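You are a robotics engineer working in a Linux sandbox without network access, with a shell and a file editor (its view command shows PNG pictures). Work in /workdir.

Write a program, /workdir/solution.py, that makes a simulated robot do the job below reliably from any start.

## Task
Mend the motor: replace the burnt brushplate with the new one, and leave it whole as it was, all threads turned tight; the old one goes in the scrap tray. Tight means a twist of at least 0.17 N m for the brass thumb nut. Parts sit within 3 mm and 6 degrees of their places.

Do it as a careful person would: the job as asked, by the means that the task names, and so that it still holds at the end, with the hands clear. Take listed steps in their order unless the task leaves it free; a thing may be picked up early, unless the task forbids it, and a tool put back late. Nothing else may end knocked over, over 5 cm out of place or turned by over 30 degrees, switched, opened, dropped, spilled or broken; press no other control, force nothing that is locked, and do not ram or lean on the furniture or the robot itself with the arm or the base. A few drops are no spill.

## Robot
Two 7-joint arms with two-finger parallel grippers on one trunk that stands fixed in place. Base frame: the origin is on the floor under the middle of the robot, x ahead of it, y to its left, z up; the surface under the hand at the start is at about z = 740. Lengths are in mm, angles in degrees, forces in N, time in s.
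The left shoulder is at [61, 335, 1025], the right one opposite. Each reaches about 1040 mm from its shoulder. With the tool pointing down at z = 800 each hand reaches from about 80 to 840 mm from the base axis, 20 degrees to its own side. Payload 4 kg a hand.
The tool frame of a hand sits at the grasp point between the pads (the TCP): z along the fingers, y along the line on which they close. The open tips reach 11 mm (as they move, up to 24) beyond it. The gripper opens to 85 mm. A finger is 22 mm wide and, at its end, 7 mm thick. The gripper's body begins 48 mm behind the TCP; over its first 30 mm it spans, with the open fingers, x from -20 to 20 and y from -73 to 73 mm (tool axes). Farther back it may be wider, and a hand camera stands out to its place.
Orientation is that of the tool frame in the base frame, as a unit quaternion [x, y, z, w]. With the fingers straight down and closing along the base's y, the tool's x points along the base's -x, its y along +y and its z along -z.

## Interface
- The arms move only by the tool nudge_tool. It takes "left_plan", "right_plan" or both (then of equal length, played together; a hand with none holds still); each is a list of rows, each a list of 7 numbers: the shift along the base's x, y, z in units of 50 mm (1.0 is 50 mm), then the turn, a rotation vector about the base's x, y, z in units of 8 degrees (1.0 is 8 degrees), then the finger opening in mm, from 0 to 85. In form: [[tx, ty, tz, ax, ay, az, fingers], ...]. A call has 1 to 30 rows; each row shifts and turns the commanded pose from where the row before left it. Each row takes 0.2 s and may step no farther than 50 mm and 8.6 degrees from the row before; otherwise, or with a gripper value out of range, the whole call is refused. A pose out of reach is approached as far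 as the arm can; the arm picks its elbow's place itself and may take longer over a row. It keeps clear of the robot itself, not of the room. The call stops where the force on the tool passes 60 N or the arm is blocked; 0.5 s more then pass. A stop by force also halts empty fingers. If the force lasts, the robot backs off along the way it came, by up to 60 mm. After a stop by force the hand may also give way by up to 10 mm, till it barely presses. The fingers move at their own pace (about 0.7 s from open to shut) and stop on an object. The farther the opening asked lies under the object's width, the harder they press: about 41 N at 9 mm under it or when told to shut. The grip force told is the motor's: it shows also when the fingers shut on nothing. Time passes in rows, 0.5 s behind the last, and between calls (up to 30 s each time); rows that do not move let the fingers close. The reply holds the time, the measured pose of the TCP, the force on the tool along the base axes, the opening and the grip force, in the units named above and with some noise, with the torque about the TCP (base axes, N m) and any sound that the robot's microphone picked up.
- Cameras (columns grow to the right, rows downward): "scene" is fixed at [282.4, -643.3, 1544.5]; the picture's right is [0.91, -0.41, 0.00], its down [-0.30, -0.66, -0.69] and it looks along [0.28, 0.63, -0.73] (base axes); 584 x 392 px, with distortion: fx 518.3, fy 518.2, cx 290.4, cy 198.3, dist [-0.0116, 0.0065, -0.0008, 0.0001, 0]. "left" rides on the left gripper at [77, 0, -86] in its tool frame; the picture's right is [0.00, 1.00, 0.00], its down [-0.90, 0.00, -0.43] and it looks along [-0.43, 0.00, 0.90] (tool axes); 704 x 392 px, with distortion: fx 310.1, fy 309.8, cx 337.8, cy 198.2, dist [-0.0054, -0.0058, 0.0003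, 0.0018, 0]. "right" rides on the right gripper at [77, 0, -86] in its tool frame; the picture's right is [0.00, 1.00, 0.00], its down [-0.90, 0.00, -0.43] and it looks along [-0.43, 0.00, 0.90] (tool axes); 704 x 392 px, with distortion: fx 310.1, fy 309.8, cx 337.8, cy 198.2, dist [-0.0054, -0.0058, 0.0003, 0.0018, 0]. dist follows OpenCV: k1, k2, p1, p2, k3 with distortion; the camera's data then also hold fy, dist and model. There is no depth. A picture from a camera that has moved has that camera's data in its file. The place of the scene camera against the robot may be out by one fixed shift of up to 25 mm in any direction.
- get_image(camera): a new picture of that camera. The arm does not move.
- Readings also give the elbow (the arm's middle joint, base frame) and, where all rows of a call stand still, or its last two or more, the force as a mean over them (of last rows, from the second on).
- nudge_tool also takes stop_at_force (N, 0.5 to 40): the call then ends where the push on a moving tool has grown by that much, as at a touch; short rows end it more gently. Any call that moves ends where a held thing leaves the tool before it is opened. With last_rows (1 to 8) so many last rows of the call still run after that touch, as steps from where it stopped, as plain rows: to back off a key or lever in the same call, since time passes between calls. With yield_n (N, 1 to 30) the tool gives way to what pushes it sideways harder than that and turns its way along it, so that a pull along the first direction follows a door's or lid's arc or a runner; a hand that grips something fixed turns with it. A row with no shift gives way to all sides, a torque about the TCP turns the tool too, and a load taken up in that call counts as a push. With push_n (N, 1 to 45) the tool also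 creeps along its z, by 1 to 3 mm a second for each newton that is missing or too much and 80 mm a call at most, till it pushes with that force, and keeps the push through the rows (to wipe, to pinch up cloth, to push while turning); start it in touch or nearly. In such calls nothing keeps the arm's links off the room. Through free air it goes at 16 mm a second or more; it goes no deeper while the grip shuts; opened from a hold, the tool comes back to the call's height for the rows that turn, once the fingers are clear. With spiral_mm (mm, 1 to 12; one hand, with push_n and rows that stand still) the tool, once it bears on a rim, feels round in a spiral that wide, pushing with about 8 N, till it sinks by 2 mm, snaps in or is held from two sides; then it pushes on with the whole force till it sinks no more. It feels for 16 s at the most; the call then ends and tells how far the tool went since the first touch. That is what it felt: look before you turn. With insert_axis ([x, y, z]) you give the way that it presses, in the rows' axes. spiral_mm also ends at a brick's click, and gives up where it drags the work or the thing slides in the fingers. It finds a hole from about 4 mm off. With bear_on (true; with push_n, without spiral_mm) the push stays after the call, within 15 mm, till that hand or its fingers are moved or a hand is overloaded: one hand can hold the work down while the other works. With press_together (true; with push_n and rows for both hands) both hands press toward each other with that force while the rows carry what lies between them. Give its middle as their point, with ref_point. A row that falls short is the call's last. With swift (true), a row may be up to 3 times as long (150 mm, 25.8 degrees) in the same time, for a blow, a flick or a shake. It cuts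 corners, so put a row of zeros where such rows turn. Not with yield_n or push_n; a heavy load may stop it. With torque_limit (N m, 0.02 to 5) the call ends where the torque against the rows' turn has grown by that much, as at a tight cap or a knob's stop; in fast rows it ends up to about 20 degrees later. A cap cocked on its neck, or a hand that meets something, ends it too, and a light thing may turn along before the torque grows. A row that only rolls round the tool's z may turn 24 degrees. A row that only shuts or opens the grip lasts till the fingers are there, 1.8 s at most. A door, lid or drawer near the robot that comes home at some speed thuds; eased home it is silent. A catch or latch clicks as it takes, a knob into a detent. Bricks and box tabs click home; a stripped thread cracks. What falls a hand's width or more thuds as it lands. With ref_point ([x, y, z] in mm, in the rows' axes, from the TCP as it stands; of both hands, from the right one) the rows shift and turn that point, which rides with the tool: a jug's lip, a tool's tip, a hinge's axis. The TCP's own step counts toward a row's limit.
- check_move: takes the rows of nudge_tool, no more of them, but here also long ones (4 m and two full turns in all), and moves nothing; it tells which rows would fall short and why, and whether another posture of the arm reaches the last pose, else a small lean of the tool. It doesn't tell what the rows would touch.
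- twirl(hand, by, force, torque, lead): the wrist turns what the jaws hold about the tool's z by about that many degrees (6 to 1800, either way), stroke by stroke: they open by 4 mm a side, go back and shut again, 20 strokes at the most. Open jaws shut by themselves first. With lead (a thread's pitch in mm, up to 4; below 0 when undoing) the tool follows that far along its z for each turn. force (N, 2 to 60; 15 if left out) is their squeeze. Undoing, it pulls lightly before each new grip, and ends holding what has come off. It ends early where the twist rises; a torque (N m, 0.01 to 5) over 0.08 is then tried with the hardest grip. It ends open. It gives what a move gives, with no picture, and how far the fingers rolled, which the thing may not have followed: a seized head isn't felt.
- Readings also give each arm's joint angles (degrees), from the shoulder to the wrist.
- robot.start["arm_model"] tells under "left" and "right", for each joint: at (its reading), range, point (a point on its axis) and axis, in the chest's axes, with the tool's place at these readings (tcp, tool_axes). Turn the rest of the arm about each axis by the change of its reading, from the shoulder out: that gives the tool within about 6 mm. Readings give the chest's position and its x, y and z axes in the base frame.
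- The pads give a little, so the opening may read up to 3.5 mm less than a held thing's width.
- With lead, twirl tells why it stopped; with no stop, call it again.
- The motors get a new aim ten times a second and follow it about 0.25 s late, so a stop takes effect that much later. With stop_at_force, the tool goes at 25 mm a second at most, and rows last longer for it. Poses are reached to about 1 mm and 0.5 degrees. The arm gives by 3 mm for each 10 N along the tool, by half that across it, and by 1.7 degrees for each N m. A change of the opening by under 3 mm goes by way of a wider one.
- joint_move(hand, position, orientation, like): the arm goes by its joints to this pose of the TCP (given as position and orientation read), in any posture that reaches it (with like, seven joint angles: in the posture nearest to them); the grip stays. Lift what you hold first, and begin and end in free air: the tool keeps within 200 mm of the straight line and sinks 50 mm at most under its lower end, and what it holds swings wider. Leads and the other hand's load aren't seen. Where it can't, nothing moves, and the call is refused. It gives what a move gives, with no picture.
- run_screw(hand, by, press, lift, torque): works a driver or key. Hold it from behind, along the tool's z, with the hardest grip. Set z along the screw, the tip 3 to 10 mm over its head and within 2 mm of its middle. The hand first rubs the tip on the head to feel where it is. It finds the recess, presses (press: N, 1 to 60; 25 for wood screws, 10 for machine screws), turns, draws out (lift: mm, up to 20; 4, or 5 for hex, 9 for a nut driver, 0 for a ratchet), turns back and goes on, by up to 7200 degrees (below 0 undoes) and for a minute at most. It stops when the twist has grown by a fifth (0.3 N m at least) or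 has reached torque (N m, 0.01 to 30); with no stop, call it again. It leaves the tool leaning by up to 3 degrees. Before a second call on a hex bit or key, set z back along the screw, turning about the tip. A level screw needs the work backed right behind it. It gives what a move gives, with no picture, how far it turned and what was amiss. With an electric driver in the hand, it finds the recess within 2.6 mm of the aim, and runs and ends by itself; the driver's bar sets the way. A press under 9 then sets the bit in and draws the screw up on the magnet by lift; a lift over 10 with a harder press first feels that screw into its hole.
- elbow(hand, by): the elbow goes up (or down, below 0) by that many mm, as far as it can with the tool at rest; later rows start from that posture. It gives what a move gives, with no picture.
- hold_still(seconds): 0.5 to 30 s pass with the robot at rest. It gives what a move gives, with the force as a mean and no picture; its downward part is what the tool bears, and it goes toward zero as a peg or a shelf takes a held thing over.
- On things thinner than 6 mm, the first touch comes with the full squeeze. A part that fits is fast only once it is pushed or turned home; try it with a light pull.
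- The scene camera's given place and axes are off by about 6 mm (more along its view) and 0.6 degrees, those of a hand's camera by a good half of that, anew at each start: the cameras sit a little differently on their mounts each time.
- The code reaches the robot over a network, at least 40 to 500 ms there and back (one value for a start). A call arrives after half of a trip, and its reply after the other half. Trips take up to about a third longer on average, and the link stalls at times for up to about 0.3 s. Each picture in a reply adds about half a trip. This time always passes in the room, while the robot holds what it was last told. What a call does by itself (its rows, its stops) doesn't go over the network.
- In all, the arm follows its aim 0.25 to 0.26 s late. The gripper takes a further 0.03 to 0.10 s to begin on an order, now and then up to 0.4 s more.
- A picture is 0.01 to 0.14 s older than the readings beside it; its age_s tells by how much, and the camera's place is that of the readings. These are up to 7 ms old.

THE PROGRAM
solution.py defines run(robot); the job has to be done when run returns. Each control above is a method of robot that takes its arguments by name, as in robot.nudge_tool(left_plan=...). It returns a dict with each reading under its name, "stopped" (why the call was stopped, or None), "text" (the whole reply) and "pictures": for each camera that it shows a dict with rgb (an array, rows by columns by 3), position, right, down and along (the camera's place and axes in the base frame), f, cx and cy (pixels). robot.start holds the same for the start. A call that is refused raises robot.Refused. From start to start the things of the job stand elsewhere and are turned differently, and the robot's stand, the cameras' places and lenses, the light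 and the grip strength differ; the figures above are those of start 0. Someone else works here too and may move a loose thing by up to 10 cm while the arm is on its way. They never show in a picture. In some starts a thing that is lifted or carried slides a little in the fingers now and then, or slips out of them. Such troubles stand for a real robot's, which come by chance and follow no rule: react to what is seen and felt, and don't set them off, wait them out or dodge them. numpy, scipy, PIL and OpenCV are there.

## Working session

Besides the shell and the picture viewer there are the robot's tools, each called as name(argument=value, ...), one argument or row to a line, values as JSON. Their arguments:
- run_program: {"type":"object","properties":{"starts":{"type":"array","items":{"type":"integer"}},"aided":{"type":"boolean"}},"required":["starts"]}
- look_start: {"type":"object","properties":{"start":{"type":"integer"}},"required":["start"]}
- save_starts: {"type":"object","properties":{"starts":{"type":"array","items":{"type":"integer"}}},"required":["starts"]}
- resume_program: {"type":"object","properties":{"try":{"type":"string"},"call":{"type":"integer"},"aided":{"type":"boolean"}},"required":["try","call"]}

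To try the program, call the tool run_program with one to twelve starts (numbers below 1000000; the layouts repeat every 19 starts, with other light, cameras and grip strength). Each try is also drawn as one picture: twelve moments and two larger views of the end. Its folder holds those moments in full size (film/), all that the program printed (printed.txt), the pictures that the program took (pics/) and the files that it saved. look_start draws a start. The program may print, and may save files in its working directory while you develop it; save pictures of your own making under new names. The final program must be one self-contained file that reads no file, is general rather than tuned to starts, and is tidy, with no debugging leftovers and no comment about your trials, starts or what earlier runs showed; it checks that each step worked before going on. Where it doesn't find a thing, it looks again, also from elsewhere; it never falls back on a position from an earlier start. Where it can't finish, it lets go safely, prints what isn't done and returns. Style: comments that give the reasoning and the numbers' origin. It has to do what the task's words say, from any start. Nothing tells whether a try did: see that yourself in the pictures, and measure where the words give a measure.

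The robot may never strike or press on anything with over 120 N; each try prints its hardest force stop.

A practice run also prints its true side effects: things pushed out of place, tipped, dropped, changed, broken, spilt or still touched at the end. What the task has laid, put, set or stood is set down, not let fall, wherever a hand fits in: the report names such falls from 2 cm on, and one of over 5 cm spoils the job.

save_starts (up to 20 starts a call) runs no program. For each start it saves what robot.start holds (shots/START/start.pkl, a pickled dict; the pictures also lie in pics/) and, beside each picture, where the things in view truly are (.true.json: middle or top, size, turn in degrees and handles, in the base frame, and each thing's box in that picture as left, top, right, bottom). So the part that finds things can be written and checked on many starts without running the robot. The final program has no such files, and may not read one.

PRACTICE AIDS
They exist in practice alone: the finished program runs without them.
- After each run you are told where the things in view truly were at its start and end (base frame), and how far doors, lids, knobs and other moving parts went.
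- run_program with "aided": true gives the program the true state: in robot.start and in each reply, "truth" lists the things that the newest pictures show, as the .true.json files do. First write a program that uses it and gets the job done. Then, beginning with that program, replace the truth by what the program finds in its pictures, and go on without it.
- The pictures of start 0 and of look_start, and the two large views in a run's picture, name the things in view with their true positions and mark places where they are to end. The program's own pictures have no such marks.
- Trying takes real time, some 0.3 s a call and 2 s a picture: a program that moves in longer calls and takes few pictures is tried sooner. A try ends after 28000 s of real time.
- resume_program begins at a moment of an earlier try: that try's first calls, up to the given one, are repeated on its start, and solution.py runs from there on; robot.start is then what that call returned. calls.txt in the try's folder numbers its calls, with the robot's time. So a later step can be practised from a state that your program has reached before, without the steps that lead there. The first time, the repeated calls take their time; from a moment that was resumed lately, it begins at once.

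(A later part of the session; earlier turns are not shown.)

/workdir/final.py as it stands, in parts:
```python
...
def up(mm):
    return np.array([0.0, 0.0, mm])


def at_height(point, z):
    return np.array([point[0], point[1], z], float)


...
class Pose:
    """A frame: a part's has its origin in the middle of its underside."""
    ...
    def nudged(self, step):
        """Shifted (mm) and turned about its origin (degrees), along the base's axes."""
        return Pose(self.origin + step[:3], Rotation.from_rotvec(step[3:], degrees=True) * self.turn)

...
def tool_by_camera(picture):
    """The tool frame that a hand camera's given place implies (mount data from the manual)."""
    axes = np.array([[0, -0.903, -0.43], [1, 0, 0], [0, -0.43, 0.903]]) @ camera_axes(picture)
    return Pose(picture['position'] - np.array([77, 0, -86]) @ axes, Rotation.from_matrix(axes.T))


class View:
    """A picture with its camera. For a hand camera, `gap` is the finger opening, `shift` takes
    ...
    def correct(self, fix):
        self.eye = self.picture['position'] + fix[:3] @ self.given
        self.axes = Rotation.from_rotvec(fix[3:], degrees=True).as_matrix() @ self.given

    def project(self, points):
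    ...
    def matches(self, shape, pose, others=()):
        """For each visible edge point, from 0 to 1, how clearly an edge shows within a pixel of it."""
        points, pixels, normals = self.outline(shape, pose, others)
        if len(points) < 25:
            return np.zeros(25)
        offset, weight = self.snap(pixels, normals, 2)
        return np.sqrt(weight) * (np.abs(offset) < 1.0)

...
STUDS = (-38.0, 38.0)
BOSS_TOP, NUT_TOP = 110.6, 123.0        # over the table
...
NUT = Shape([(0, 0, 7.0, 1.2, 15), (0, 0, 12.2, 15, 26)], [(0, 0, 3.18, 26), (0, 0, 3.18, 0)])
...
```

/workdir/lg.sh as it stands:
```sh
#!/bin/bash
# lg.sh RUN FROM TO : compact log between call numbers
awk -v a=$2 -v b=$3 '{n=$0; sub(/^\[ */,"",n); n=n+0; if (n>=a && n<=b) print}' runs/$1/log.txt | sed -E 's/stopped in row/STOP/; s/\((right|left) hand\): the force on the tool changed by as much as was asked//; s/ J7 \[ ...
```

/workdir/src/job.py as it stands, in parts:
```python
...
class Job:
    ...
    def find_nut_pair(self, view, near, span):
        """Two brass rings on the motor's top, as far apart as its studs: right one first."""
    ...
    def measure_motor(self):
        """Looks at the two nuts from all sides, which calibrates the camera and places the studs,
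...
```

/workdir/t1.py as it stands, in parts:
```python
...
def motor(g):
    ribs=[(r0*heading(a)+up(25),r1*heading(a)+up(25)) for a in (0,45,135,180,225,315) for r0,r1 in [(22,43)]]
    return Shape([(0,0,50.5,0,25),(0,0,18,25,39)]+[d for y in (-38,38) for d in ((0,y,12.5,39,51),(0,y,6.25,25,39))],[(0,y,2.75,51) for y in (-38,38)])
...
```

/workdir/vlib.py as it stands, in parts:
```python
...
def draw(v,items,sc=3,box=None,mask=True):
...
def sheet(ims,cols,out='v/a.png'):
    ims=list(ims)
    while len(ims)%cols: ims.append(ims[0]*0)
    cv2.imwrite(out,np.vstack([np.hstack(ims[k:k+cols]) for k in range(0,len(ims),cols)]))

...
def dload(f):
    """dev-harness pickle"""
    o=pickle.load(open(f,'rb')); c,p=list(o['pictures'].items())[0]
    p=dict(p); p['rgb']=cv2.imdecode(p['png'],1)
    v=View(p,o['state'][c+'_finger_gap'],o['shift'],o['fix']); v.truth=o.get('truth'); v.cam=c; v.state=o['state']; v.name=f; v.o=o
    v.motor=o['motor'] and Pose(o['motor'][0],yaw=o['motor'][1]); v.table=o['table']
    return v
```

```bash
cd /workdir && grep -E "< (measure_motor|measure_hold|feel_height|confirm)|TROUBLE|> thread" runs/041_start130/log.txt | sed -E 's/ +/ /g; s/truth \[\]//' | cut -c1-170
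```

```text
[ 17 27.1] < feel_height -0.1
[ 17 27.1] < measure_motor ([686.34, -49.69, 739.9], 0.09, [0.5, 7.94, 2.17, -0.0, 0.21, 0.03], 'right')
[ 49 137.8] < measure_hold held [ 0.5 0. 36.9] [63.2 -0.1 0.2] right nut: est [576.8 40.5 872.6] -62.6 0.3 
[ 57 148.1] < confirm right nut: est [578.5 40.6 739.9] -62.6 0.0 
[ 90 270.3] < measure_hold held [ 0.4 0. 36.1] [68.8 -0. 0.2] left nut: est [ 595. -158.8 875.9] -63.3 0.3 
[ 98 281.0] < confirm left nut: est [ 598.3 -160.7 739.9] -62.5 0.0 
[102 287.6] < confirm cover: est [686.3 -49.7 811.9] 0.1 0.0 
[111 299.9] < measure_hold held [-1.1 0. 48.4] [-90.5 0.1 0.2] cover: est [506.1 -58.4 860.1] 89.7 0.1 
[119 310.2] < confirm cover: est [508.4 -59.8 739.9] 89.9 0.0 
[123 316.1] < confirm insulating disc: est [686.3 -49.7 829.9] 0.1 0.0 
[132 328.3] < measure_hold held [-0.4 0. 25.9] [-90.6 0. -0.2] insulating disc: est [ 505.9 -199.6 884.7] 90.0 0.4 
[140 338.7] < confirm insulating disc: est [ 509. -199.8 739.9] 90.7 0.0 
[144 343.9] < confirm burnt brushplate: est [686.3 -49.7 814.9] 0.1 0.0 
[145 343.9] < confirm burnt brushplate: est [686.3 -49.7 814.9] 0.1 0.0 
[156 358.9] < measure_hold held [-1.6 -0. 21.3] [-45.6 0.1 0. ] burnt brushplate: est [ 661.4 -319.7 888.6] 30.1 0.3 
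[164 370.4] < confirm burnt brushplate: est [ 662.1 -317.7 743.9] 30.1 0.0 
[167 375.8] < confirm new brushplate: est [543.6 166.2 739.9] -26.4 0.0 
[169 377.2] < confirm new brushplate: est [543.7 166.2 739.9] -26.1 0.0 
[178 390.2] > thread new brushplate
[180 393.0] < measure_hold held [-1.8 -0. 21.8] [-45.3 0. -0.1] new brushplate: est [685.9 -49.1 886.1] -1.1 0.3 
[188 407.3] < confirm new brushplate: est [686.3 -49.7 814.9] 0.1 0.0 
[192 413.2] < confirm insulating disc: est [ 509.3 -200.5 739.9] 90.7 0.0 
[201 425.8] > thread insulating disc
[203 428.8] < measure_hold held [-1.1 -0.2 26.8] [-90.5 -0.1 -0.1] insulating disc: est [683.9 -51.6 884.3] -0.3 0.1 
[207 434.1] < measure_hold held [-1.1 -0.1 26.8] [-90.5 -0.1 -0.1] insulating disc: est [687.4 -52.2 851.1] -0.3 0.1 
[220 451.7] < measure_hold held [-1.1 -0.1 26.8] [-90.5 -0.1 -0.1] insulating disc: est [686.1 -49.4 850.7] -0.3 0.1 
[233 469.1] < measure_hold held [-1.1 -0.1 26.8] [-90.5 -0.1 -0.1] insulating disc: est [689. -50.2 850.9] -0.3 0.1 
[246 486.8] < measure_hold held [-1.1 -0.2 26.8] [-90.5 -0.1 -0.1] insulating disc: est [683.7 -48.4 850.6] -0.3 0.1 
[261 508.9] TROUBLE the insulating disc does not go on
[265 514.7] < measure_hold held [-1.1 0.1 26.8] [-90.5 -0.1 -0.1] insulating disc: est [ 476.6 -270.1 885.6] 89.4 0.4 
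[273 525.5] < confirm insulating disc: est [ 473.3 -270.3 739.9] 90.1 0.0 
[276 529.1] < confirm insulating disc: est [ 473.3 -270.2 739.9] 90.1 0.0 
[285 541.6] > thread insulating disc
[287 544.9] < measure_hold held [-1.9 -0.1 26.6] [-90.7 0.1 0. ] insulating disc: est [683.9 -53.1 881.9] -0.2 0.2 
[291 550.1] < measure_hold held [-2. -0.1 26.6] [-90.7 0.1 0. ] insulating disc: est [686.3 -49.9 851.3] -0.2 0.2 
[304 567.9] < measure_hold held [-2. -0.1 26.6] [-90.7 0.1 0. ] insulating disc: est [684. -47.9 850.7] -0.2 0.2 
[317 585.7] < measure_hold held [-2. -0.1 26.6] [-90.7 0.1 0. ] insulating disc: est [687.9 -49.7 850.7] -0.2 0.2 
[330 603.4] < measure_hold held [-2. -0.1 26.6] [-90.7 0.1 0. ] insulating disc: est [683.7 -47. 850.2] -0.2 0.2 
[345 625.4] TROUBLE the insulating disc does not go on
[350 632.0] < measure_hold held [-2. 0.1 26.6] [-90.7 0.1 0. ] insulating disc: est [ 448.1 -190.3 883.8] 89.6 0.3 
[358 642.3] < confirm insulating disc: est [ 445.1 -190.3 739.9] 90.1 0.0 
[361 645.9] < confirm insulating disc: est [ 445.2 -190.3 739.9] 90.1 0.0 
[370 658.5] > thread insulating disc
[372 661.6] < measure_hold held [-2.6 -0.2 26.4] [-90.7 0.1 -0.2] insulating disc: est [688.2 -52.8 882.1] -0.5 0.4 
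[376 667.1] < measure_hold held [-2.7 -0.1 26.4] [-90.7 0.1 -0.2] insulating disc: est [686.3 -50. 849.9] -0.5 0.1 
[389 684.8] < measure_hold held [-2.7 -0.1 26.4] [-90.7 0.1 -0.2] insulating disc: est [685.9 -48.7 850.7] -0.5 0.1 
[402 702.5] < measure_hold held [-2.7 -0.1 26.4] [-90.7 0.1 -0.2] insulating disc: est [687. -50.4 852. ] -0.5 0.2 
[415 720.3] < measure_hold held [-2.8 -0.1 26.4] [-90.7 0.1 -0.2] insulating disc: est [684. -48.7 851.6] -0.5 0.4 
[430 742.5] TROUBLE the insulating disc does not go on
[435 749.0] < measure_hold held [-2.7 0.1 26.4] [-90.7 0.1 -0.2] insulating disc: est [ 528.2 -209.6 884.5] 89.4 0.2 
[443 759.3] < confirm insulating disc: est [ 524.9 -211.2 739.9] 90.1 0.0 
[446 763.0] < confirm insulating disc: est [ 525.2 -211.1 739.9] 90.1 0.0 
[455 775.9] > thread insulating disc
[457 778.9] < measure_hold held [-2.5 -0.2 26. ] [-90.8 0.1 0. ] insulating disc: est [684.7 -53.9 885.4] -0.5 0.2 
[461 784.2] < measure_hold held [-2.5 -0.1 26. ] [-90.8 0.1 0. ] insulating disc: est [686.9 -50.7 851.3] -0.5 0.2 
[474 801.9] < measure_hold held [-2.6 -0.1 26. ] [-90.8 0.1 0. ] insulating disc: est [686. -49. 851.1] -0.5 0.2 
[487 819.7] < measure_hold held [-2.6 -0.1 26. ] [-90.8 0.1 0. ] insulating disc: est [689.4 -50.3 850.9] -0.5 0.3 
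[500 837.2] < measure_hold held [-2.6 -0.2 26. ] [-90.8 0.1 0. ] insulating disc: est [684.3 -48.7 851.9] -0.5 0.4 
[515 859.6] TROUBLE the insulating disc does not go on
[520 866.2] < measure_hold held [-2.5 0.1 26. ] [-90.8 0.1 0. ] insulating disc: est [ 529.1 -178.4 882.3] 89.5 0.3 
[528 876.7] < confirm insulating disc: est [ 525.5 -180.8 739.9] 90.1 0.0 
[531 880.3] < confirm insulating disc: est [ 525.5 -180.7 739.9] 90.1 0.0 
[540 892.9] > thread insulating disc
[542 895.9] < measure_hold held [-0.2 -0.1 26.5] [-90.4 0. -0.2] insulating disc: est [685.7 -48.9 882. ] -0.4 0.3 
[546 901.2] < measure_hold held [-0.3 -0.1 26.5] [-90.4 0. -0.2] insulating disc: est [685.6 -49.5 850.5] -0.2 0.3 
[559 918.9] < measure_hold held [-0.2 -0.1 26.5] [-90.4 0. -0.2] insulating disc: est [687.4 -49.1 850.9] -0.2 0.3 
[572 936.7] < measure_hold held [-0.3 -0.1 26.5] [-90.4 0. -0.2] insulating disc: est [688.7 -50.6 850.9] -0.2 0.3 
[585 954.1] < measure_hold held [-0.3 -0.2 26.5] [-90.4 0. -0.2] insulating disc: est [683.7 -47.7 851. ] -0.2 0.3 
[600 976.5] TROUBLE the insulating disc does not go on
[604 982.2] < measure_hold held [-0.3 0.1 26.5] [-90.4 0. -0.2] insulating disc: est [ 488.3 -249.7 883.9] 89.3 0.4 
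[612 992.9] < confirm insulating disc: est [ 484.3 -252.2 739.9] 90.1 0.0 
[615 996.5] < confirm insulating disc: est [ 484.6 -252. 739.9] 90.1 0.0 
[624 1009.3] > thread insulating disc
[626 1012.5] < measure_hold held [-2.1 -0.1 25.9] [-90.8 -0. 0. ] insulating disc: est [683.9 -52.4 885.6] -0.2 0.2 
[630 1017.8] < measure_hold held [-2.2 -0.1 25.9] [-90.8 -0. 0. ] insulating disc: est [684.9 -48.9 851.1] -0.5 0.2 
[643 1035.6] < measure_hold held [-2.2 -0.1 25.9] [-90.8 -0. 0. ] insulating disc: est [684.4 -48.8 850.1] -0.5 0.3 
[656 1052.9] < measure_hold held [-2.1 -0.1 25.9] [-90.8 -0. 0. ] insulating disc: est [688.5 -49.4 850.7] -0.5 0.3 
[669 1070.7] < measure_hold held [-2.2 -0.1 25.9] [-90.8 -0. 0. ] insulating disc: est [685.2 -49.1 850.1] -0.5 0.3 
[683 1089.6] < confirm insulating disc: est [686.3 -49.7 829.9] 0.1 0.0 
[687 1095.3] < confirm cover: est [507.9 -61.1 739.9] 89.9 0.0 
[696 1107.3] > thread cover
[698 1110.4] < measure_hold held [-1. 0. 49.4] [-90.5 -0.1 0.1] cover: est [688.6 -49.3 859.7] -0.3 0.1 
[698 1110.4] TROUBLE the cover is not seen in the fingers
[701 1115.2] < measure_hold held [-2.7 0. 49.4] [-90.6 -0.1 0.1] cover: est [ 490.3 -189.1 860.6] 89.4 0.1 
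[709 1125.8] < confirm cover: est [ 484.9 -191.7 739.9] 89.4 0.0 
[712 1129.0] < confirm cover: est [ 484.9 -191.6 739.9] 89.4 0.0 
[721 1141.4] > thread cover
[723 1144.4] < measure_hold held [ 0.7 0. 48.6] [-90.6 -0.2 -0.1] cover: est [686. -48.2 863.3] -0.4 0.2 
[723 1144.4] TROUBLE the cover is not seen in the fingers
[726 1149.1] < measure_hold held [-0.9 -0.1 48.6] [-90.5 -0.2 -0.1] cover: est [477. -47.6 861.7] 89.2 0.4 
[734 1159.5] < confirm cover: est [475.5 -51.9 739.9] 89.3 0.0 
[737 1162.7] < confirm cover: est [475.3 -51.5 739.9] 89.3 0.0 
[746 1175.2] > thread cover
[748 1178.3] < measure_hold held [ 1.3 0. 48.3] [-90.6 -0.1 -0.1] cover: est [684.8 -44.6 861.6] -0.6 0.0 
[748 1178.3] TROUBLE the cover is not seen in the fingers
[751 1183.2] < measure_hold held [-0.3 -0.1 48.3] [-90.3 -0.1 -0.1] cover: est [463.9 89.8 861.3] 89.1 0.2 
[759 1193.3] < confirm cover: est [465. 89.1 739.9] 89.6 0.0 
[762 1196.7] < confirm cover: est [465.2 89.3 739.9] 89.6 0.0 
[771 1209.1] > thread cover
[773 1212.3] < measure_hold held [-0.8 -0. 49.5] [-90.4 0. -0. ] cover: est [686.2 -49.5 859.6] -0.4 0.4 
[777 1217.2] < measure_hold held [-0.9 -0. 49.5] [-90.4 0. -0. ] cover: est [687. -48.7 830.5] -0.4 0.3 
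[790 1234.2] < measure_hold held [-0.9 0. 49.5] [-90.4 0. -0. ] cover: est [685.7 -49.3 830.4] -0.4 0.3 
[803 1251.2] < measure_hold held [-0.9 0. 49.5] [-90.4 0. -0. ] cover: est [687.6 -49.5 830.7] -0.4 0.3 
[816 1268.1] < measure_hold held [-0.9 0.1 49.5] [-90.4 0. -0. ] cover: est [684.1 -48.8 831. ] -0.4 0.3 
[831 1289.5] TROUBLE the cover does not go on
[835 1295.4] < measure_hold held [-0.9 0.1 49.5] [-90.1 0. 0. ] cover: est [ 445.7 -181.1 862.3] 89.0 0.2 
[843 1305.8] < confirm cover: est [ 444.9 -181.6 739.9] 89.2 0.0 
[846 1309.1] < confirm cover: est [ 444.9 -181.5 739.9] 89.2 0.0 
[855 1321.5] > thread cover
[857 1324.5] < measure_hold held [ 0.9 0. 48.9] [-90.4 -0.3 0.1] cover: est [687. -47.1 860.3] -0.6 0.1 
[857 1324.5] TROUBLE the cover is not seen in the fingers
[860 1329.4] < measure_hold held [-0.7 -0.3 48.9] [-90.2 -0.3 0.1] cover: est [437.2 -39.1 862.3] 89.1 0.3 
[868 1340.3] < confirm cover: est [434.6 -40.4 739.9] 89.2 0.0 
[871 1343.5] < confirm cover: est [434.9 -40.4 739.9] 89.2 0.0 
[880 1355.9] > thread cover
[882 1359.1] < measure_hold held [-1.3 -0. 48.2] [-90.6 -0. -0. ] cover: est [689. -51.2 861.4] -0.3 0.3 
[886 1364.0] < measure_hold held [-1.3 -0.1 48.2] [-90.6 -0. -0. ] cover: est [686.6 -48.8 830.5] -0.3 0.2 
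[899 1381.1] < measure_hold held [-1.3 -0. 48.2] [-90.6 -0. -0. ] cover: est [685.1 -48.7 830.7] -0.3 0.2 
[912 1397.8] < measure_hold held [-1.4 -0. 48.2] [-90.7 -0. -0. ] cover: est [688.9 -50.3 831.4] -0.2 0.2 
[925 1414.8] < measure_hold held [-1.4 -0. 48.2] [-90.6 -0. -0. ] cover: est [684.4 -49.8 830.7] -0.7 0.0 
[942 1437.4] < confirm cover: est [686.3 -49.7 811.9] 0.1 0.0 
[946 1443.5] < confirm right nut: est [578.2 38.5 739.9] -62.6 0.0 
[955 1456.5] > thread right nut
[957 1458.3] < measure_hold held [-2.3 -0.1 36.3] [59.4 0. 0.2] right nut: est [689.5 -87.2 877.4] -44.5 0.2 
[989 1573.5] < feel_height -0.4
[1008 1621.0] < confirm left nut: est [ 598.2 -162.6 739.9] -62.5 0.0 
[1017 1634.0] > thread left nut
[1019 1635.9] < measure_hold held [-0.2 -0.1 36.8] [60.3 -0.1 0.2] left nut: est [682.4 -10.3 868.9] -39.0 0.3 
[1023 1640.7] < measure_hold held [-0.3 -0.1 36.8] [60.3 -0.1 0.2] left nut: est [686.7 -11.6 851.2] -39.0 0.1 
[1058 1766.2] < feel_height -0.4
```

```bash
cd /workdir && cat src/vision.py
```

```text
# ------------------------------------------------------------------------- vision

LEVEL, UPSIDE_DOWN = Rotation.identity(), Rotation.from_euler('y', 180, degrees=True)


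class Pose:
    """A frame: a part's has its origin in the middle of its underside."""

    def __init__(self, origin, turn=None, yaw=0.0):
        self.origin = np.array(origin, float)
        self.turn = Rotation.from_euler('z', yaw, degrees=True) if turn is None else turn

    def __call__(self, points):
        return self.turn.apply(points) + self.origin

    def __mul__(self, other):
        return Pose(self(other.origin), self.turn * other.turn)

    def inverse(self):
        return Pose(-self.turn.inv().apply(self.origin), self.turn.inv())

    def nudged(self, step):
        """Shifted (mm) and turned about its origin (degrees), along the base's axes."""
        return Pose(self.origin + step[:3], Rotation.from_rotvec(step[3:], degrees=True) * self.turn)

    @property
    def axis(self):
        return self.turn.apply([0, 0, 1])

    @property
    def tilt(self):
        return float(np.degrees(np.arccos(np.clip(self.axis[2], -1, 1))))

    @property
    def yaw(self):
        return float(wrap(bearing(self.turn.apply([0, 1, 0])) - 90))


class Shape:
    """A part as the edges that it shows: upright cylinders (x, y, radius, bottom, top),
    which also hide what is behind them, holes (x, y, radius, z) and straight lines."""

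    def __init__(self, drums, holes=(), lines=()):
        self.drums, self.holes, self.lines = list(drums), list(holes), list(lines)
        self.radius = max(np.hypot(x, y) + r for x, y, r, _, _ in self.drums)
        self.height = max([drum[4] for drum in self.drums] + [end[2] for line in self.lines for end in line])

    def edges(self, eye):
        """Points and directions of the edges that an eye (in the part's frame) can see."""
        points, directions = [], []
        circles = self.holes + [(x, y, r, z) for x, y, r, *ends in self.drums for z in ends]
        for x, y, r, z in circles:
            a = np.linspace(0, 2 * np.pi, int(20 + 1.6 * r), endpoint=False)
            points.append(np.column_stack([x + r * np.cos(a), y + r * np.sin(a), z + 0 * a]))
            directions.append(np.column_stack([-np.sin(a), np.cos(a), 0 * a]))
        lines = list(self.lines)
        for x, y, r, bottom, top in self.drums:
            aside = np.degrees(np.arccos(min(1.0, r / flat_distance(eye, (x, y)))))
            for sign in (-1, 1):
                limb = r * heading(bearing(eye - [x, y, 0]) + sign * aside) + [x, y, 0]
                lines.append((limb + up(bottom), limb + up(top)))
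        for a, b in np.array(lines, float):
            count = int(np.linalg.norm(b - a) / 2.5)
            points.append(a + np.outer((np.arange(count) + 0.5) / max(count, 1), b - a))
            directions.append(np.tile((b - a) / np.linalg.norm(b - a), (count, 1)))
        points, directions = np.vstack(points), np.vstack(directions)
        seen = ~self.hides(points, eye)
        return points[seen], directions[seen]

    def hides(self, points, eye, margin=-0.3):
        """Which points have one of the cylinders between them and the eye."""
        hidden = np.zeros(len(points), bool)
        ray = eye - points
        rise = np.where(np.abs(ray[:, 2]) < 1e-6, 1e-6, ray[:, 2])
        for x, y, r, bottom, top in self.drums:
            ends = np.sort([(z - points[:, 2]) / rise for z in (bottom - margin, top + margin)], axis=0)
            first, last = np.clip(ends, 0, 1)
            out = points[:, :2] - [x, y]
            nearest = np.clip(-(out * ray[:, :2]).sum(1) / (ray[:, :2] ** 2).sum(1), first, last)
            hidden |= (last > first) & (np.hypot(*(out + nearest[:, None] * ray[:, :2]).T) < r + margin)
        return hidden


def best_fit(fits):
    """Of (pose, support) pairs, the one with the most support."""
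    return max(fits, key=lambda found: found[1], default=(None, 0.0))


def sample(image, pixels):
    pixels = pixels.astype(np.float32)
    return cv2.remap(image, pixels[..., 0], pixels[..., 1], cv2.INTER_LINEAR)


def camera_axes(picture):
    return np.array([picture[key] for key in ('right', 'down', 'along')], float)


def tool_by_camera(picture):
    """The tool frame that a hand camera's given place implies (mount data from the manual)."""
    axes = np.array([[0, -0.903, -0.43], [1, 0, 0], [0, -0.43, 0.903]]) @ camera_axes(picture)
    return Pose(picture['position'] - np.array([77, 0, -86]) @ axes, Rotation.from_matrix(axes.T))


class View:
    """A picture with its camera. For a hand camera, `gap` is the finger opening, `shift` takes
    the given place into the frame of the arm's readings, and `fix` corrects the mount: place
    (mm) and axes (degrees), along the camera's own axes."""

    def __init__(self, picture, gap=None, shift=np.zeros(3), fix=np.zeros(6)):
        self.source, self.picture = picture, dict(picture, position=picture['position'] + shift)
        self.given = camera_axes(picture)
        self.correct(fix)
        rgb = np.asarray(picture['rgb'], np.float32)
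        # The grey table fills most of the upper half: it gives the white balance.
        upper = rgb[:len(rgb) * 3 // 5].reshape(-1, 3)
        upper = upper[upper.sum(1) >= np.percentile(upper.sum(1), 40)]
        self.colour = cv2.GaussianBlur(rgb / np.median(upper, axis=0), (0, 0), 0.7)
        self.slopes = [cv2.Sobel(self.colour, cv2.CV_32F, dx, 1 - dx, scale=1 / 8) for dx in (1, 0)]
        self.usable = np.zeros(rgb.shape[:2], np.uint8)
        self.usable[3:-3, 3:-3] = 1
        if gap is not None:
            self.blank_fingers(gap)

    def correct(self, fix):
        self.eye = self.picture['position'] + fix[:3] @ self.given
        self.axes = Rotation.from_rotvec(fix[3:], degrees=True).as_matrix() @ self.given

    def project(self, points):
        p = self.picture
        q = (points - self.eye) @ self.axes.T
        depth = np.maximum(q[..., 2], 1.0)
        x, y = np.clip(q[..., 0] / depth, -2, 2), np.clip(q[..., 1] / depth, -2, 2)
        k1, k2, p1, p2, k3 = p.get('dist', np.zeros(5))
        r2 = x * x + y * y
        radial = 1 + r2 * (k1 + r2 * (k2 + r2 * k3))
        u = x * radial + 2 * p1 * x * y + p2 * (r2 + 2 * x * x)
        v = y * radial + 2 * p2 * x * y + p1 * (r2 + 2 * y * y)
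        return np.stack([p['f'] * u + p['cx'], p.get('fy', p['f']) * v + p['cy']], axis=-1)

    def blank_fingers(self, gap):
        """Each finger is a pad (22 mm wide, 7 thick) on a linkage that widens upwards."""
        self.tool = tool_by_camera(self.picture)
        tip, inner = tip_reach(gap), gap / 2
        pad = [(x, y, z) for x in (-11.5, 11.5) for y, z in
               ((inner, tip), (inner + 8, tip), (inner, tip - 60), (inner + 16, tip - 20), (inner + 16, tip - 60))]
        link = [(x, y, z) for x in (-16, 16) for y, z in
                ((inner + 3, tip - 38), (inner + 27, tip - 40), (inner + 3, -60), (70, -48), (70, -70))]
        for side in (-1, 1):
            for corners in (pad, link):
                pixels = self.project(self.tool(np.array(corners) * [1, side, 1]))
                hull = cv2.convexHull(np.round(pixels).astype(np.int32))
                cv2.fillConvexPoly(self.usable, hull, 0)
                cv2.polylines(self.usable, [hull], True, 0, 5)

    def shows(self, pixels):
        return sample(self.usable, pixels) > 0

    def outline(self, shape, pose, others=()):
        """A shape's visible edge points: in its own frame, as pixels, and their normals."""
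        points, directions = shape.edges(pose.inverse()(self.eye))
        pixels = self.project(pose(points))
        along = self.project(pose(points + 0.1 * directions)) - pixels
        normals = along[:, ::-1] * [1, -1] / np.maximum(np.hypot(*along.T), 1e-9)[:, None]
        seen = self.shows(pixels[None])[0]
        for other, place in others:
            back = place.inverse()
            seen &= ~other.hides(back(pose(points)), back(self.eye), margin=1.0)
        return points[seen], pixels[seen], normals[seen]

    def colours(self, points):
        """Colours at the points that the picture shows."""
        pixels = self.project(np.reshape(points, (1, -1, 3)))
        return sample(self.colour, pixels)[self.shows(pixels)]

    def plan(self, centre, span, cell=1.0, lean=LEVEL):
        """A square of a plane through `centre`: its points, their colours, and which show."""
        steps = np.arange(-span, span + cell / 2, cell)
        points = np.stack(np.meshgrid(steps, steps, indexing='ij'), -1) @ lean.as_matrix().T[:2] + centre
        pixels = self.project(points)
        return points, sample(self.colour, pixels), self.shows(pixels)

    def snap(self, pixels, normals, reach):
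        """For each point the offset along its normal to the best edge, and its weight."""
        offsets = np.arange(-reach - 1, reach + 1.01, 0.5)
        sx, sy = (sample(slope, pixels[:, None] + offsets[:, None] * normals[:, None]) for slope in self.slopes)
        across = ((sx * normals[:, :1, None] + sy * normals[:, 1:, None]) ** 2).mean(-1)
        square = (across / ((sx * sx + sy * sy).mean(-1) + 1e-12))[:, 1:-1]    # 1 where the edge runs as expected
        before, here, after = np.sqrt([across[:, :-2], across[:, 1:-1], across[:, 2:]])
        merit = np.sqrt(here) * square * ((here >= before) & (here > after)) * np.exp(-(offsets[1:-1] / reach) ** 2)
        best = np.arange(len(pixels)), merit.argmax(1)
        bend = np.minimum(before[best] - 2 * here[best] + after[best], -1e-9)
        offset = offsets[1:-1][best[1]] + np.clip(0.25 * (before[best] - after[best]) / bend, -0.5, 0.5)
        clear = np.clip((here[best] - FAINT) / (CLEAR - FAINT), 0, 1)
        return offset, (merit[best] > 0) * clear * np.clip((square[best] - 0.6) / 0.3, 0, 1)

    def matches(self, shape, pose, others=()):
        """For each visible edge point, from 0 to 1, how clearly an edge shows within a pixel of it."""
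        points, pixels, normals = self.outline(shape, pose, others)
        if len(points) < 25:
            return np.zeros(25)
        offset, weight = self.snap(pixels, normals, 2)
        return np.sqrt(weight) * (np.abs(offset) < 1.0)

    def fit(self, shape, pose, slack, others=(), reaches=(5, 3, 2, 2)):
        """The fitted pose and its support: the share of its edge points that were found."""
        pose = fit_edges([self], shape, pose, slack, others, reaches)
        return pose, float(self.matches(shape, pose, others).mean())

    def ring_scores(self, centre, span, radius, cell, lean):
        """The points of a plane near `centre`, and how well a circle of this radius shows round each."""
        points, colour, shown = self.plan(centre, span + radius + 3 * cell, cell, lean)
        colour = cv2.GaussianBlur(colour, (0, 0), 0.8)
        gx, gy = np.gradient(colour, axis=(0, 1))
        xx, yy, xy = (gx * gx).mean(-1), (gy * gy).mean(-1), (gx * gy).mean(-1)
        scale = cv2.erode(shown.astype(np.uint8), np.ones((5, 5))) / (xx + yy + (2 * FAINT) ** 2)
        x, y = np.mgrid[(slice(-int(radius / cell) - 3, int(radius / cell) + 4),) * 2]
        ring, twice = np.exp(-(np.hypot(x, y) - radius / cell) ** 2 / 1.5), 2 * np.arctan2(y, x)
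        return points, (cv2.filter2D(((xx - yy) * scale).astype(np.float32), -1, ring * np.cos(twice))
                        + cv2.filter2D((2 * xy * scale).astype(np.float32), -1, ring * np.sin(twice))) / ring.sum()

    def patches(self, centre, span, tint, least, cell=2.0, bridge=3):
        """Points of each patch of a colour, of at least that many square mm, on a level plane.
        Gaps of less than `bridge` cells count as part of it."""
        points, colour, shown = self.plan(centre, span, cell)
        mask = (has_tint(colour, tint) & shown).astype(np.uint8)
        mask = cv2.morphologyEx(mask, cv2.MORPH_CLOSE, np.ones((bridge, bridge)))
        count, labels, stats, _ = cv2.connectedComponentsWithStats(mask)
        return [points[labels == k] for k in range(1, count) if stats[k, cv2.CC_STAT_AREA] * cell ** 2 >= least]


def find_circles(views, centre, span, radius, count=6, cell=1.0, lean=LEVEL):
    """(middle, score) of the circles of this radius that show best on a plane, near `centre`."""
    points, scores = zip(*(view.ring_scores(centre, span, radius, cell, lean) for view in views))
    # A view counts the less, the more nearly edge-on it sees the plane.
    facing = [max(0.01, lean.apply(up(1)) @ (view.eye - centre) / np.linalg.norm(view.eye - centre)) for view in views]
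    points, score = points[0], np.average(scores, axis=0, weights=np.square(facing))
    peaks = ((score == cv2.dilate(score, np.ones((7, 7)))) & (score > 0.15)
             & (np.linalg.norm(points - centre, axis=-1) <= span))
    return sorted(zip(points[peaks], score[peaks]), key=lambda peak: -peak[1])[:count]


def fit_edges(views, shape, pose, slack, others, reaches):
    """Moves a pose till the shape's edges lie on the pictures'. `slack` tells how far it is likely
    to be off: x, y, z in mm, then the turns about them in degrees. In each round the edges are
    looked for up to one of the `reaches` (pixels) away. `others` are shapes that may hide it."""
    slack, step = np.array(slack, float), np.zeros(6)
    for reach in reaches:
        stiffness, pull = np.eye(6), -step
        for view in views:
            points, pixels, normals = view.outline(shape, pose.nudged(step * slack), others)
            if len(points) < 25:
                continue
            offset, weight = view.snap(pixels, normals, reach)
            # Points far from their edge may have caught another one, so they count less.
            weight = np.sqrt(weight / (1 + (offset / (0.3 * reach)) ** 2))
            moved = [view.project(pose.nudged((step + 0.01 * k) * slack)(points)) - pixels for k in np.eye(6)]
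            slopes = (np.array(moved) * normals).sum(-1).T * weight[:, None] / 0.01
            stiffness, pull = stiffness + slopes.T @ slopes, pull + slopes.T @ (offset * weight)
        step = step + np.linalg.solve(stiffness, pull)
    return pose.nudged(step * slack)


FAINT, CLEAR = 0.006, 0.035     # colour slopes (table greys a pixel) of its mottling and of a clear edge

# Ranges of red/green, blue/green and brightness, the table being (1, 1, 1).
TINTS = {'red': ((2.1, 99), (0.55, 1.6), (0.15, 9)), 'orange': ((1.42, 2.1), (0, 0.82), (0.2, 9)),
         'brass': ((1.02, 1.47), (0, 0.66), (0.12, 9)), 'blue': ((0, 0.82), (1.14, 9), (0.12, 9)),
         'cream': ((0.95, 1.15), (0.78, 1.02), (0.95, 9)), 'grey': ((0.85, 1.15), (0.86, 1.22), (0.4, 9)),
         'black': ((0.7, 1.5), (0.6, 1.4), (0, 0.48)), 'glare': ((0.8, 1.3), (0, 1.2), (1.15, 9)),
         'pink': ((1.28, 99), (0.76, 1.6), (0.15, 9)), 'red brass': ((1.02, 99), (0, 0.52), (0.12, 9))}


def has_tint(colour, tint):
    green = np.maximum(colour[..., 1], 1e-3)
    measures = colour[..., 0] / green, colour[..., 2] / green, colour.mean(-1)
    return np.all([(low <= m) & (m <= high) for m, (low, high) in zip(measures, TINTS[tint])], axis=0)
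```

```bash
cd /workdir && grep -H "< measure_motor" runs/04[01]_*/log.txt runs/039_*/log.txt | sed -E 's#runs/##; s#/log.txt:.*motor##'; ls runs/041_start130/ | head -20; ./lg.sh 041_start130 0 17
```

```text
040_start116 ([634.77, 50.36, 740.0], -0.08, [-0.24, -1.08, -1.01, 0.12, -0.03, -0.03], 'left')
040_start117 ([584.81, -49.7, 739.8], 0.23, [0.71, -2.19, 3.98, 0.03, 0.12, 0.05], 'right')
040_start118 ([634.85, 100.28, 739.9], -0.24, [1.53, -3.44, -0.73, 0.1, -0.02, 0.1], 'left')
040_start119 ([634.94, -50.01, 740.1], 0.35, [-3.23, -1.59, -4.54, 0.72, -0.21, -0.14], 'right')
040_start120 ([585.06, 0.31, 739.9], -0.1, [-0.73, -0.67, 1.21, 0.59, -0.23, -0.18], 'right')
040_start121 ([584.96, -49.93, 740.0], 0.6, [0.14, 1.39, 6.38, 0.17, 0.31, 0.36], 'right')
040_start122 ([684.99, -49.8, 739.9], -0.01, [-0.06, -1.03, -8.4, 0.36, -0.2, -0.06], 'right')
040_start123 ([635.02, 0.28, 740.1], -0.1, [-2.15, -0.52, -3.72, -0.11, -0.51, -0.24], 'right')
040_start124 ([534.75, 100.19, 740.0], -0.26, [-2.78, -1.71, -7.89, -0.39, 0.07, -0.02], 'left')
040_start125 ([534.86, 0.14, 739.8], -0.09, [-1.17, -1.03, -0.43, -0.03, 0.17, 0.11], 'left')
040_start126 ([584.93, -49.81, 740.0], -0.08, [-1.49, -2.26, 8.38, 0.04, 0.24, 0.15], 'right')
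040_start127 ([584.9, 0.24, 740.0], 0.4, [-1.8, -1.22, -5.68, 0.15, -0.02, -0.06], 'right')
041_start128 ([535.03, -49.79, 739.8], -0.7, [1.1, -5.31, 5.67, 0.03, -0.16, -0.04], 'right')
041_start129 ([534.84, 50.03, 739.9], 0.13, [0.04, -2.55, -0.88, 0.2, -0.11, -0.1], 'right')
041_start130 ([686.34, -49.69, 739.9], 0.09, [0.5, 7.94, 2.17, -0.0, 0.21, 0.03], 'right')
041_start131 ([584.86, -0.03, 739.7], -0.19, [1.04, 2.08, -3.16, -0.28, 0.34, 0.26], 'left')
041_start132 ([584.92, -50.08, 740.0], -0.28, [2.47, -0.59, 4.54, -0.02, 0.19, 0.22], 'right')
041_start133 ([634.93, -49.69, 739.9], 0.21, [0.62, -1.51, 0.6, 0.5, -0.11, -0.13], 'right')
041_start134 ([585.06, -0.26, 740.0], -0.15, [0.56, -0.82, 2.45, 0.23, 0.19, -0.02], 'right')
041_start135 ([634.93, 50.11, 739.7], 0.14, [0.25, 1.2, -1.91, -0.0, -0.13, -0.06], 'left')
041_start136 ([584.83, -49.67, 739.9], -0.27, [0.36, -0.81, 2.35, 0.06, -0.05, 0.02], 'right')
041_start137 ([634.99, 99.93, 739.9], -0.12, [1.29, -0.03, -0.44, 0.72, 0.17, 0.16], 'left')
041_start138 ([634.92, -49.78, 740.0], -0.01, [-2.69, -0.45, -1.19, 0.46, -0.2, -0.08], 'right')
041_start139 ([585.01, 0.09, 740.1], -0.14, [1.48, 2.64, 4.07, 0.06, -0.16, -0.1], 'right')
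039_start0 ([634.9, -49.64, 739.9], 0.1, [3.72, 1.06, -3.96, 0.2, -0.19, -0.17], 'right')
039_start1 ([585.02, 0.29, 740.1], -0.05, [2.41, -0.42, -4.5, -0.19, -0.22, -0.09], 'right')
039_start10 ([534.83, 100.08, 740.0], 0.01, [-2.84, -0.97, 3.11, 0.16, -0.27, -0.2], 'left')
039_start12 ([584.83, -49.7, 739.9], -0.07, [2.95, 2.85, -2.15, -0.32, 0.01, -0.04], 'right')
039_start14 ([534.98, -49.78, 740.0], -0.12, [-0.17, 2.37, 0.3, -0.01, -0.02, -0.1], 'right')
039_start16 ([685.03, -49.55, 739.9], -0.2, [-0.14, -0.68, -4.98, -0.07, -0.15, -0.1], 'right')
039_start17 ([584.91, 0.15, 739.9], 0.05, [-3.39, -0.96, 4.66, -0.14, -0.01, -0.07], 'right')
039_start18 ([584.86, -49.66, 740.0], -0.16, [0.15, 1.57, 1.8, -0.02, 0.09, -0.01], 'right')
039_start3 ([585.0, -49.76, 739.9], 0.15, [3.27, 1.51, 3.29, 0.09, 0.02, 0.13], 'right')
039_start5 ([634.77, -49.75, 739.9], -0.0, [0.09, -0.98, 6.85, 0.49, 0.15, 0.13], 'right')
039_start8 ([684.99, -49.67, 740.1], 0.19, [4.61, 0.64, 3.57, 0.43, 0.23, 0.21], 'right')
039_start9 ([634.97, 0.17, 739.7], -0.36, [-1.39, -3.63, 2.41, 0.25, -0.07, -0.02], 'left')
calls.txt
film
film.png
log.txt
p003_find_motor.pkl
p005_measure_motor.pkl
p007_measure_motor.pkl
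p009_measure_motor.pkl
p011_measure_motor.pkl
p013_measure_motor.pkl
p049_measure_hold.pkl
p057_confirm.pkl
p090_measure_hold.pkl
p098_confirm.pkl
p1008_confirm.pkl
p1019_measure_hold.pkl
p1023_measure_hold.pkl
p102_confirm.pkl
p111_measure_hold.pkl
p119_confirm.pkl
[ 0 0.0] > find_motor
[ 1 2.7] nudge l 10 [ 297.6 499.1 1071.9] d [-2.4 -0.9 1.9] [40.6 -0. -0.1] F [-0.1, -0.4, 0.3] gap 85.2 0.1
[ 2 5.4] nudge r 9 [ 638. -17.4 1030.5] d [1.4 3.7 0.5] [ 0. -0. 0.] F [-1.1, 0.3, 0.0] gap 85.4 0.0
[ 3 5.4] picture find_motor
[ 3 5.4] > list_parts
[ 3 5.4] < list_parts (array([533.9, 167.8, 740. ]), False, array([ 654.2, -312.6, 744. ]))
[ 3 5.4] < find_motor (array([679.6, -49.4, 740. ]), 0.01312447173597775)
[ 3 5.4] > measure_motor
[ 4 8.1] nudge r 4 [679. -51.5 955. ] d [-0.6 -2.1 -0. ] [ 0.1 -0. 0. ] F [0.3, 0.4, -0.2] gap 85.4 0.0
[ 5 8.1] picture measure_motor
[ 6 9.6] nudge r 3 [677.9 -48.8 905.4] d [-1.7 0.6 0.4] [0. 0.1 0. ] F [0.3, -0.9, 0.3] gap 85.4 0.1
[ 7 9.6] picture measure_motor
[ 8 12.9] nudge r 12 [678.2 -51.9 905.5] d [-1.4 -2.5 0.5] [-90. 0.1 0.1] F [-0.7, -0.1, 0.6] gap 85.4 0.0
[ 9 12.9] picture measure_motor
[ 10 16.2] nudge r 12 [679. -49.2 905.9] d [-0.6 0.2 0.9] [179.9 -0.2 -0.1] F [-0.1, 0.6, 0.5] gap 85.4 0.0
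[ 11 16.2] picture measure_motor
[ 12 19.6] nudge r 12 [679.6 -50.7 904.6] d [-0. -1.3 -0.4] [89.8 0.2 0. ] F [0.5, -0.7, -0.6] gap 85.4 0.1
[ 13 19.6] picture measure_motor
[ 13 19.6] > feel_height
[ 14 21.0] nudge r 2 [685.9 -50.5 893.9] d [ 0.2 -0.6 1. ] [89.8 0.2 0. ] F [-0.2, 0.5, 0.4] gap 0.2 31.1
[ 15 22.3] nudge r 3 [685.8 -50.5 893.6] d [ 0.1 -0.5 0.6] [89.8 0.2 0.1] F [-0.7, 0.3, 0.8] gap 0.2 31.2
[ 16 26.1] nudge r 21 f3.0 [685.6 -51. 874.8] d [-0.1 -1.1 11.9] [89.8 0.1 0.1] F [0.0, 0.1, 0.0] gap 0.2 29.2 STOP 16 
[ 17 27.1] nudge r 2 [683.7 -50. 892.5] d [-1.9 0.6 -0.3] [89.8 0.2 0. ] F [-0.4, 0.2, 1.0] gap 0.2 31.2
[ 17 27.1] < feel_height -0.1
[ 17 27.1] > list_parts
[ 17 27.1] < list_parts (array([534. , 167.8, 739.9]), False, array([ 669. , -314.2, 743.9]))
[ 17 27.1] < measure_motor ([686.34, -49.69, 739.9], 0.09, [0.5, 7.94, 2.17, -0.0, 0.21, 0.03], 'right')
[ 17 27.1] > find_missing
[ 17 27.1] > remove right nut
[ 17 27.1] > undo right nut
```

```bash
cd /workdir && cat > t60.py <<'EOF'
from t55 import *
run=sys.argv[1]
fs=sorted(glob.glob(f'runs/{run}/p*measure_motor.pkl'))
j=J; ims=[]; views=[]; S=[]
for f in fs:
    v=dload(f); j.table=v.table; j.motor=v.motor
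    pair=j.find_nut_pair(v,j.motor.origin,60)
    if not pair: print(f,'none'); continue
    print(f,[np.round(p.origin,1) for p in pair],[round(v.matches(NUT,p).mean(),2) for p in pair],v.picture.get('age_s'),np.array(v.state[v.cam+'_position'])-tool_by_camera(v.source).origin)
    ims+=[draw(v,[(NUT,p)],sc=5,box=300,mask=True) for p in pair]
    views.append(v); S.append(v.project(np.array([n(up(26)) for n in pair])))
shift=dload(fs[-1]).o['shift']
marks=np.array([[0,y,NUT_TOP] for y in STUDS])
vs=[View(v.source,None,shift) for v in views]
pose=Pose(at_height(j.motor.origin,739.9),yaw=j.motor.yaw)
prior=.2/np.array([3,3,5,.4,.4,.4])
def misfit(x):
    place=pose.nudged([x[6],x[7],0,0,0,x[8]])
    for v in vs: v.correct(x[:6])
    return np.concatenate([x[:6]*prior,np.ravel([v.project(place(marks))-p for v,p in zip(vs,S)])])
b=least_squares(misfit,least_squares(misfit,np.zeros(9)).x,loss='soft_l1',f_scale=.5)
print(b.x,pose.origin[:2]+b.x[6:8]); print(b.fun[6:].reshape(-1,4))
sheet(ims,4)
EOF
python3 t60.py 041_start130
```

```text
runs/041_start130/p005_measure_motor.pkl [array([679.7, -87.1, 836.6]), array([679.6, -11.6, 836.6])] [np.float64(0.98), np.float64(0.97)] 0.098 [ 1.67 -0.79  0.41]
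runs/041_start130/p007_measure_motor.pkl [array([679.7, -87.5, 836.1]), array([679.8, -11.9, 836.1])] [np.float64(0.93), np.float64(0.96)] 0.103 [ 1.52 -0.72  0.76]
runs/041_start130/p009_measure_motor.pkl [array([688.3, -78.9, 835.9]), array([688.1,  -3.5, 835.4])] [np.float64(0.85), np.float64(0.92)] 0.103 [-1.97 -4.32  1.06]
runs/041_start130/p011_measure_motor.pkl [array([696.1, -88.5, 836.1]), array([695.9, -12.7, 835.9])] [np.float64(0.95), np.float64(0.88)] 0.103 [-5.43 -0.3   0.92]
runs/041_start130/p013_measure_motor.pkl [array([686.5, -96.5, 836.2]), array([686.5, -20.9, 836.1])] [np.float64(0.92), np.float64(0.95)] 0.089 [-1.96  2.7   0.77]
[ 0.5   7.96  2.18 -0.01  0.21  0.03  6.97 -0.84  0.07] [686.58 -50.25]
[[-0.01 -0.12 -0.1  -0.1 ]
 [ 0.21 -0.07  0.1  -0.09]
 [ 0.09  0.48  0.18  0.21]
 [-0.36  0.1  -0.17 -0.09]
 [-0.15 -0.19  0.17 -0.02]]
```

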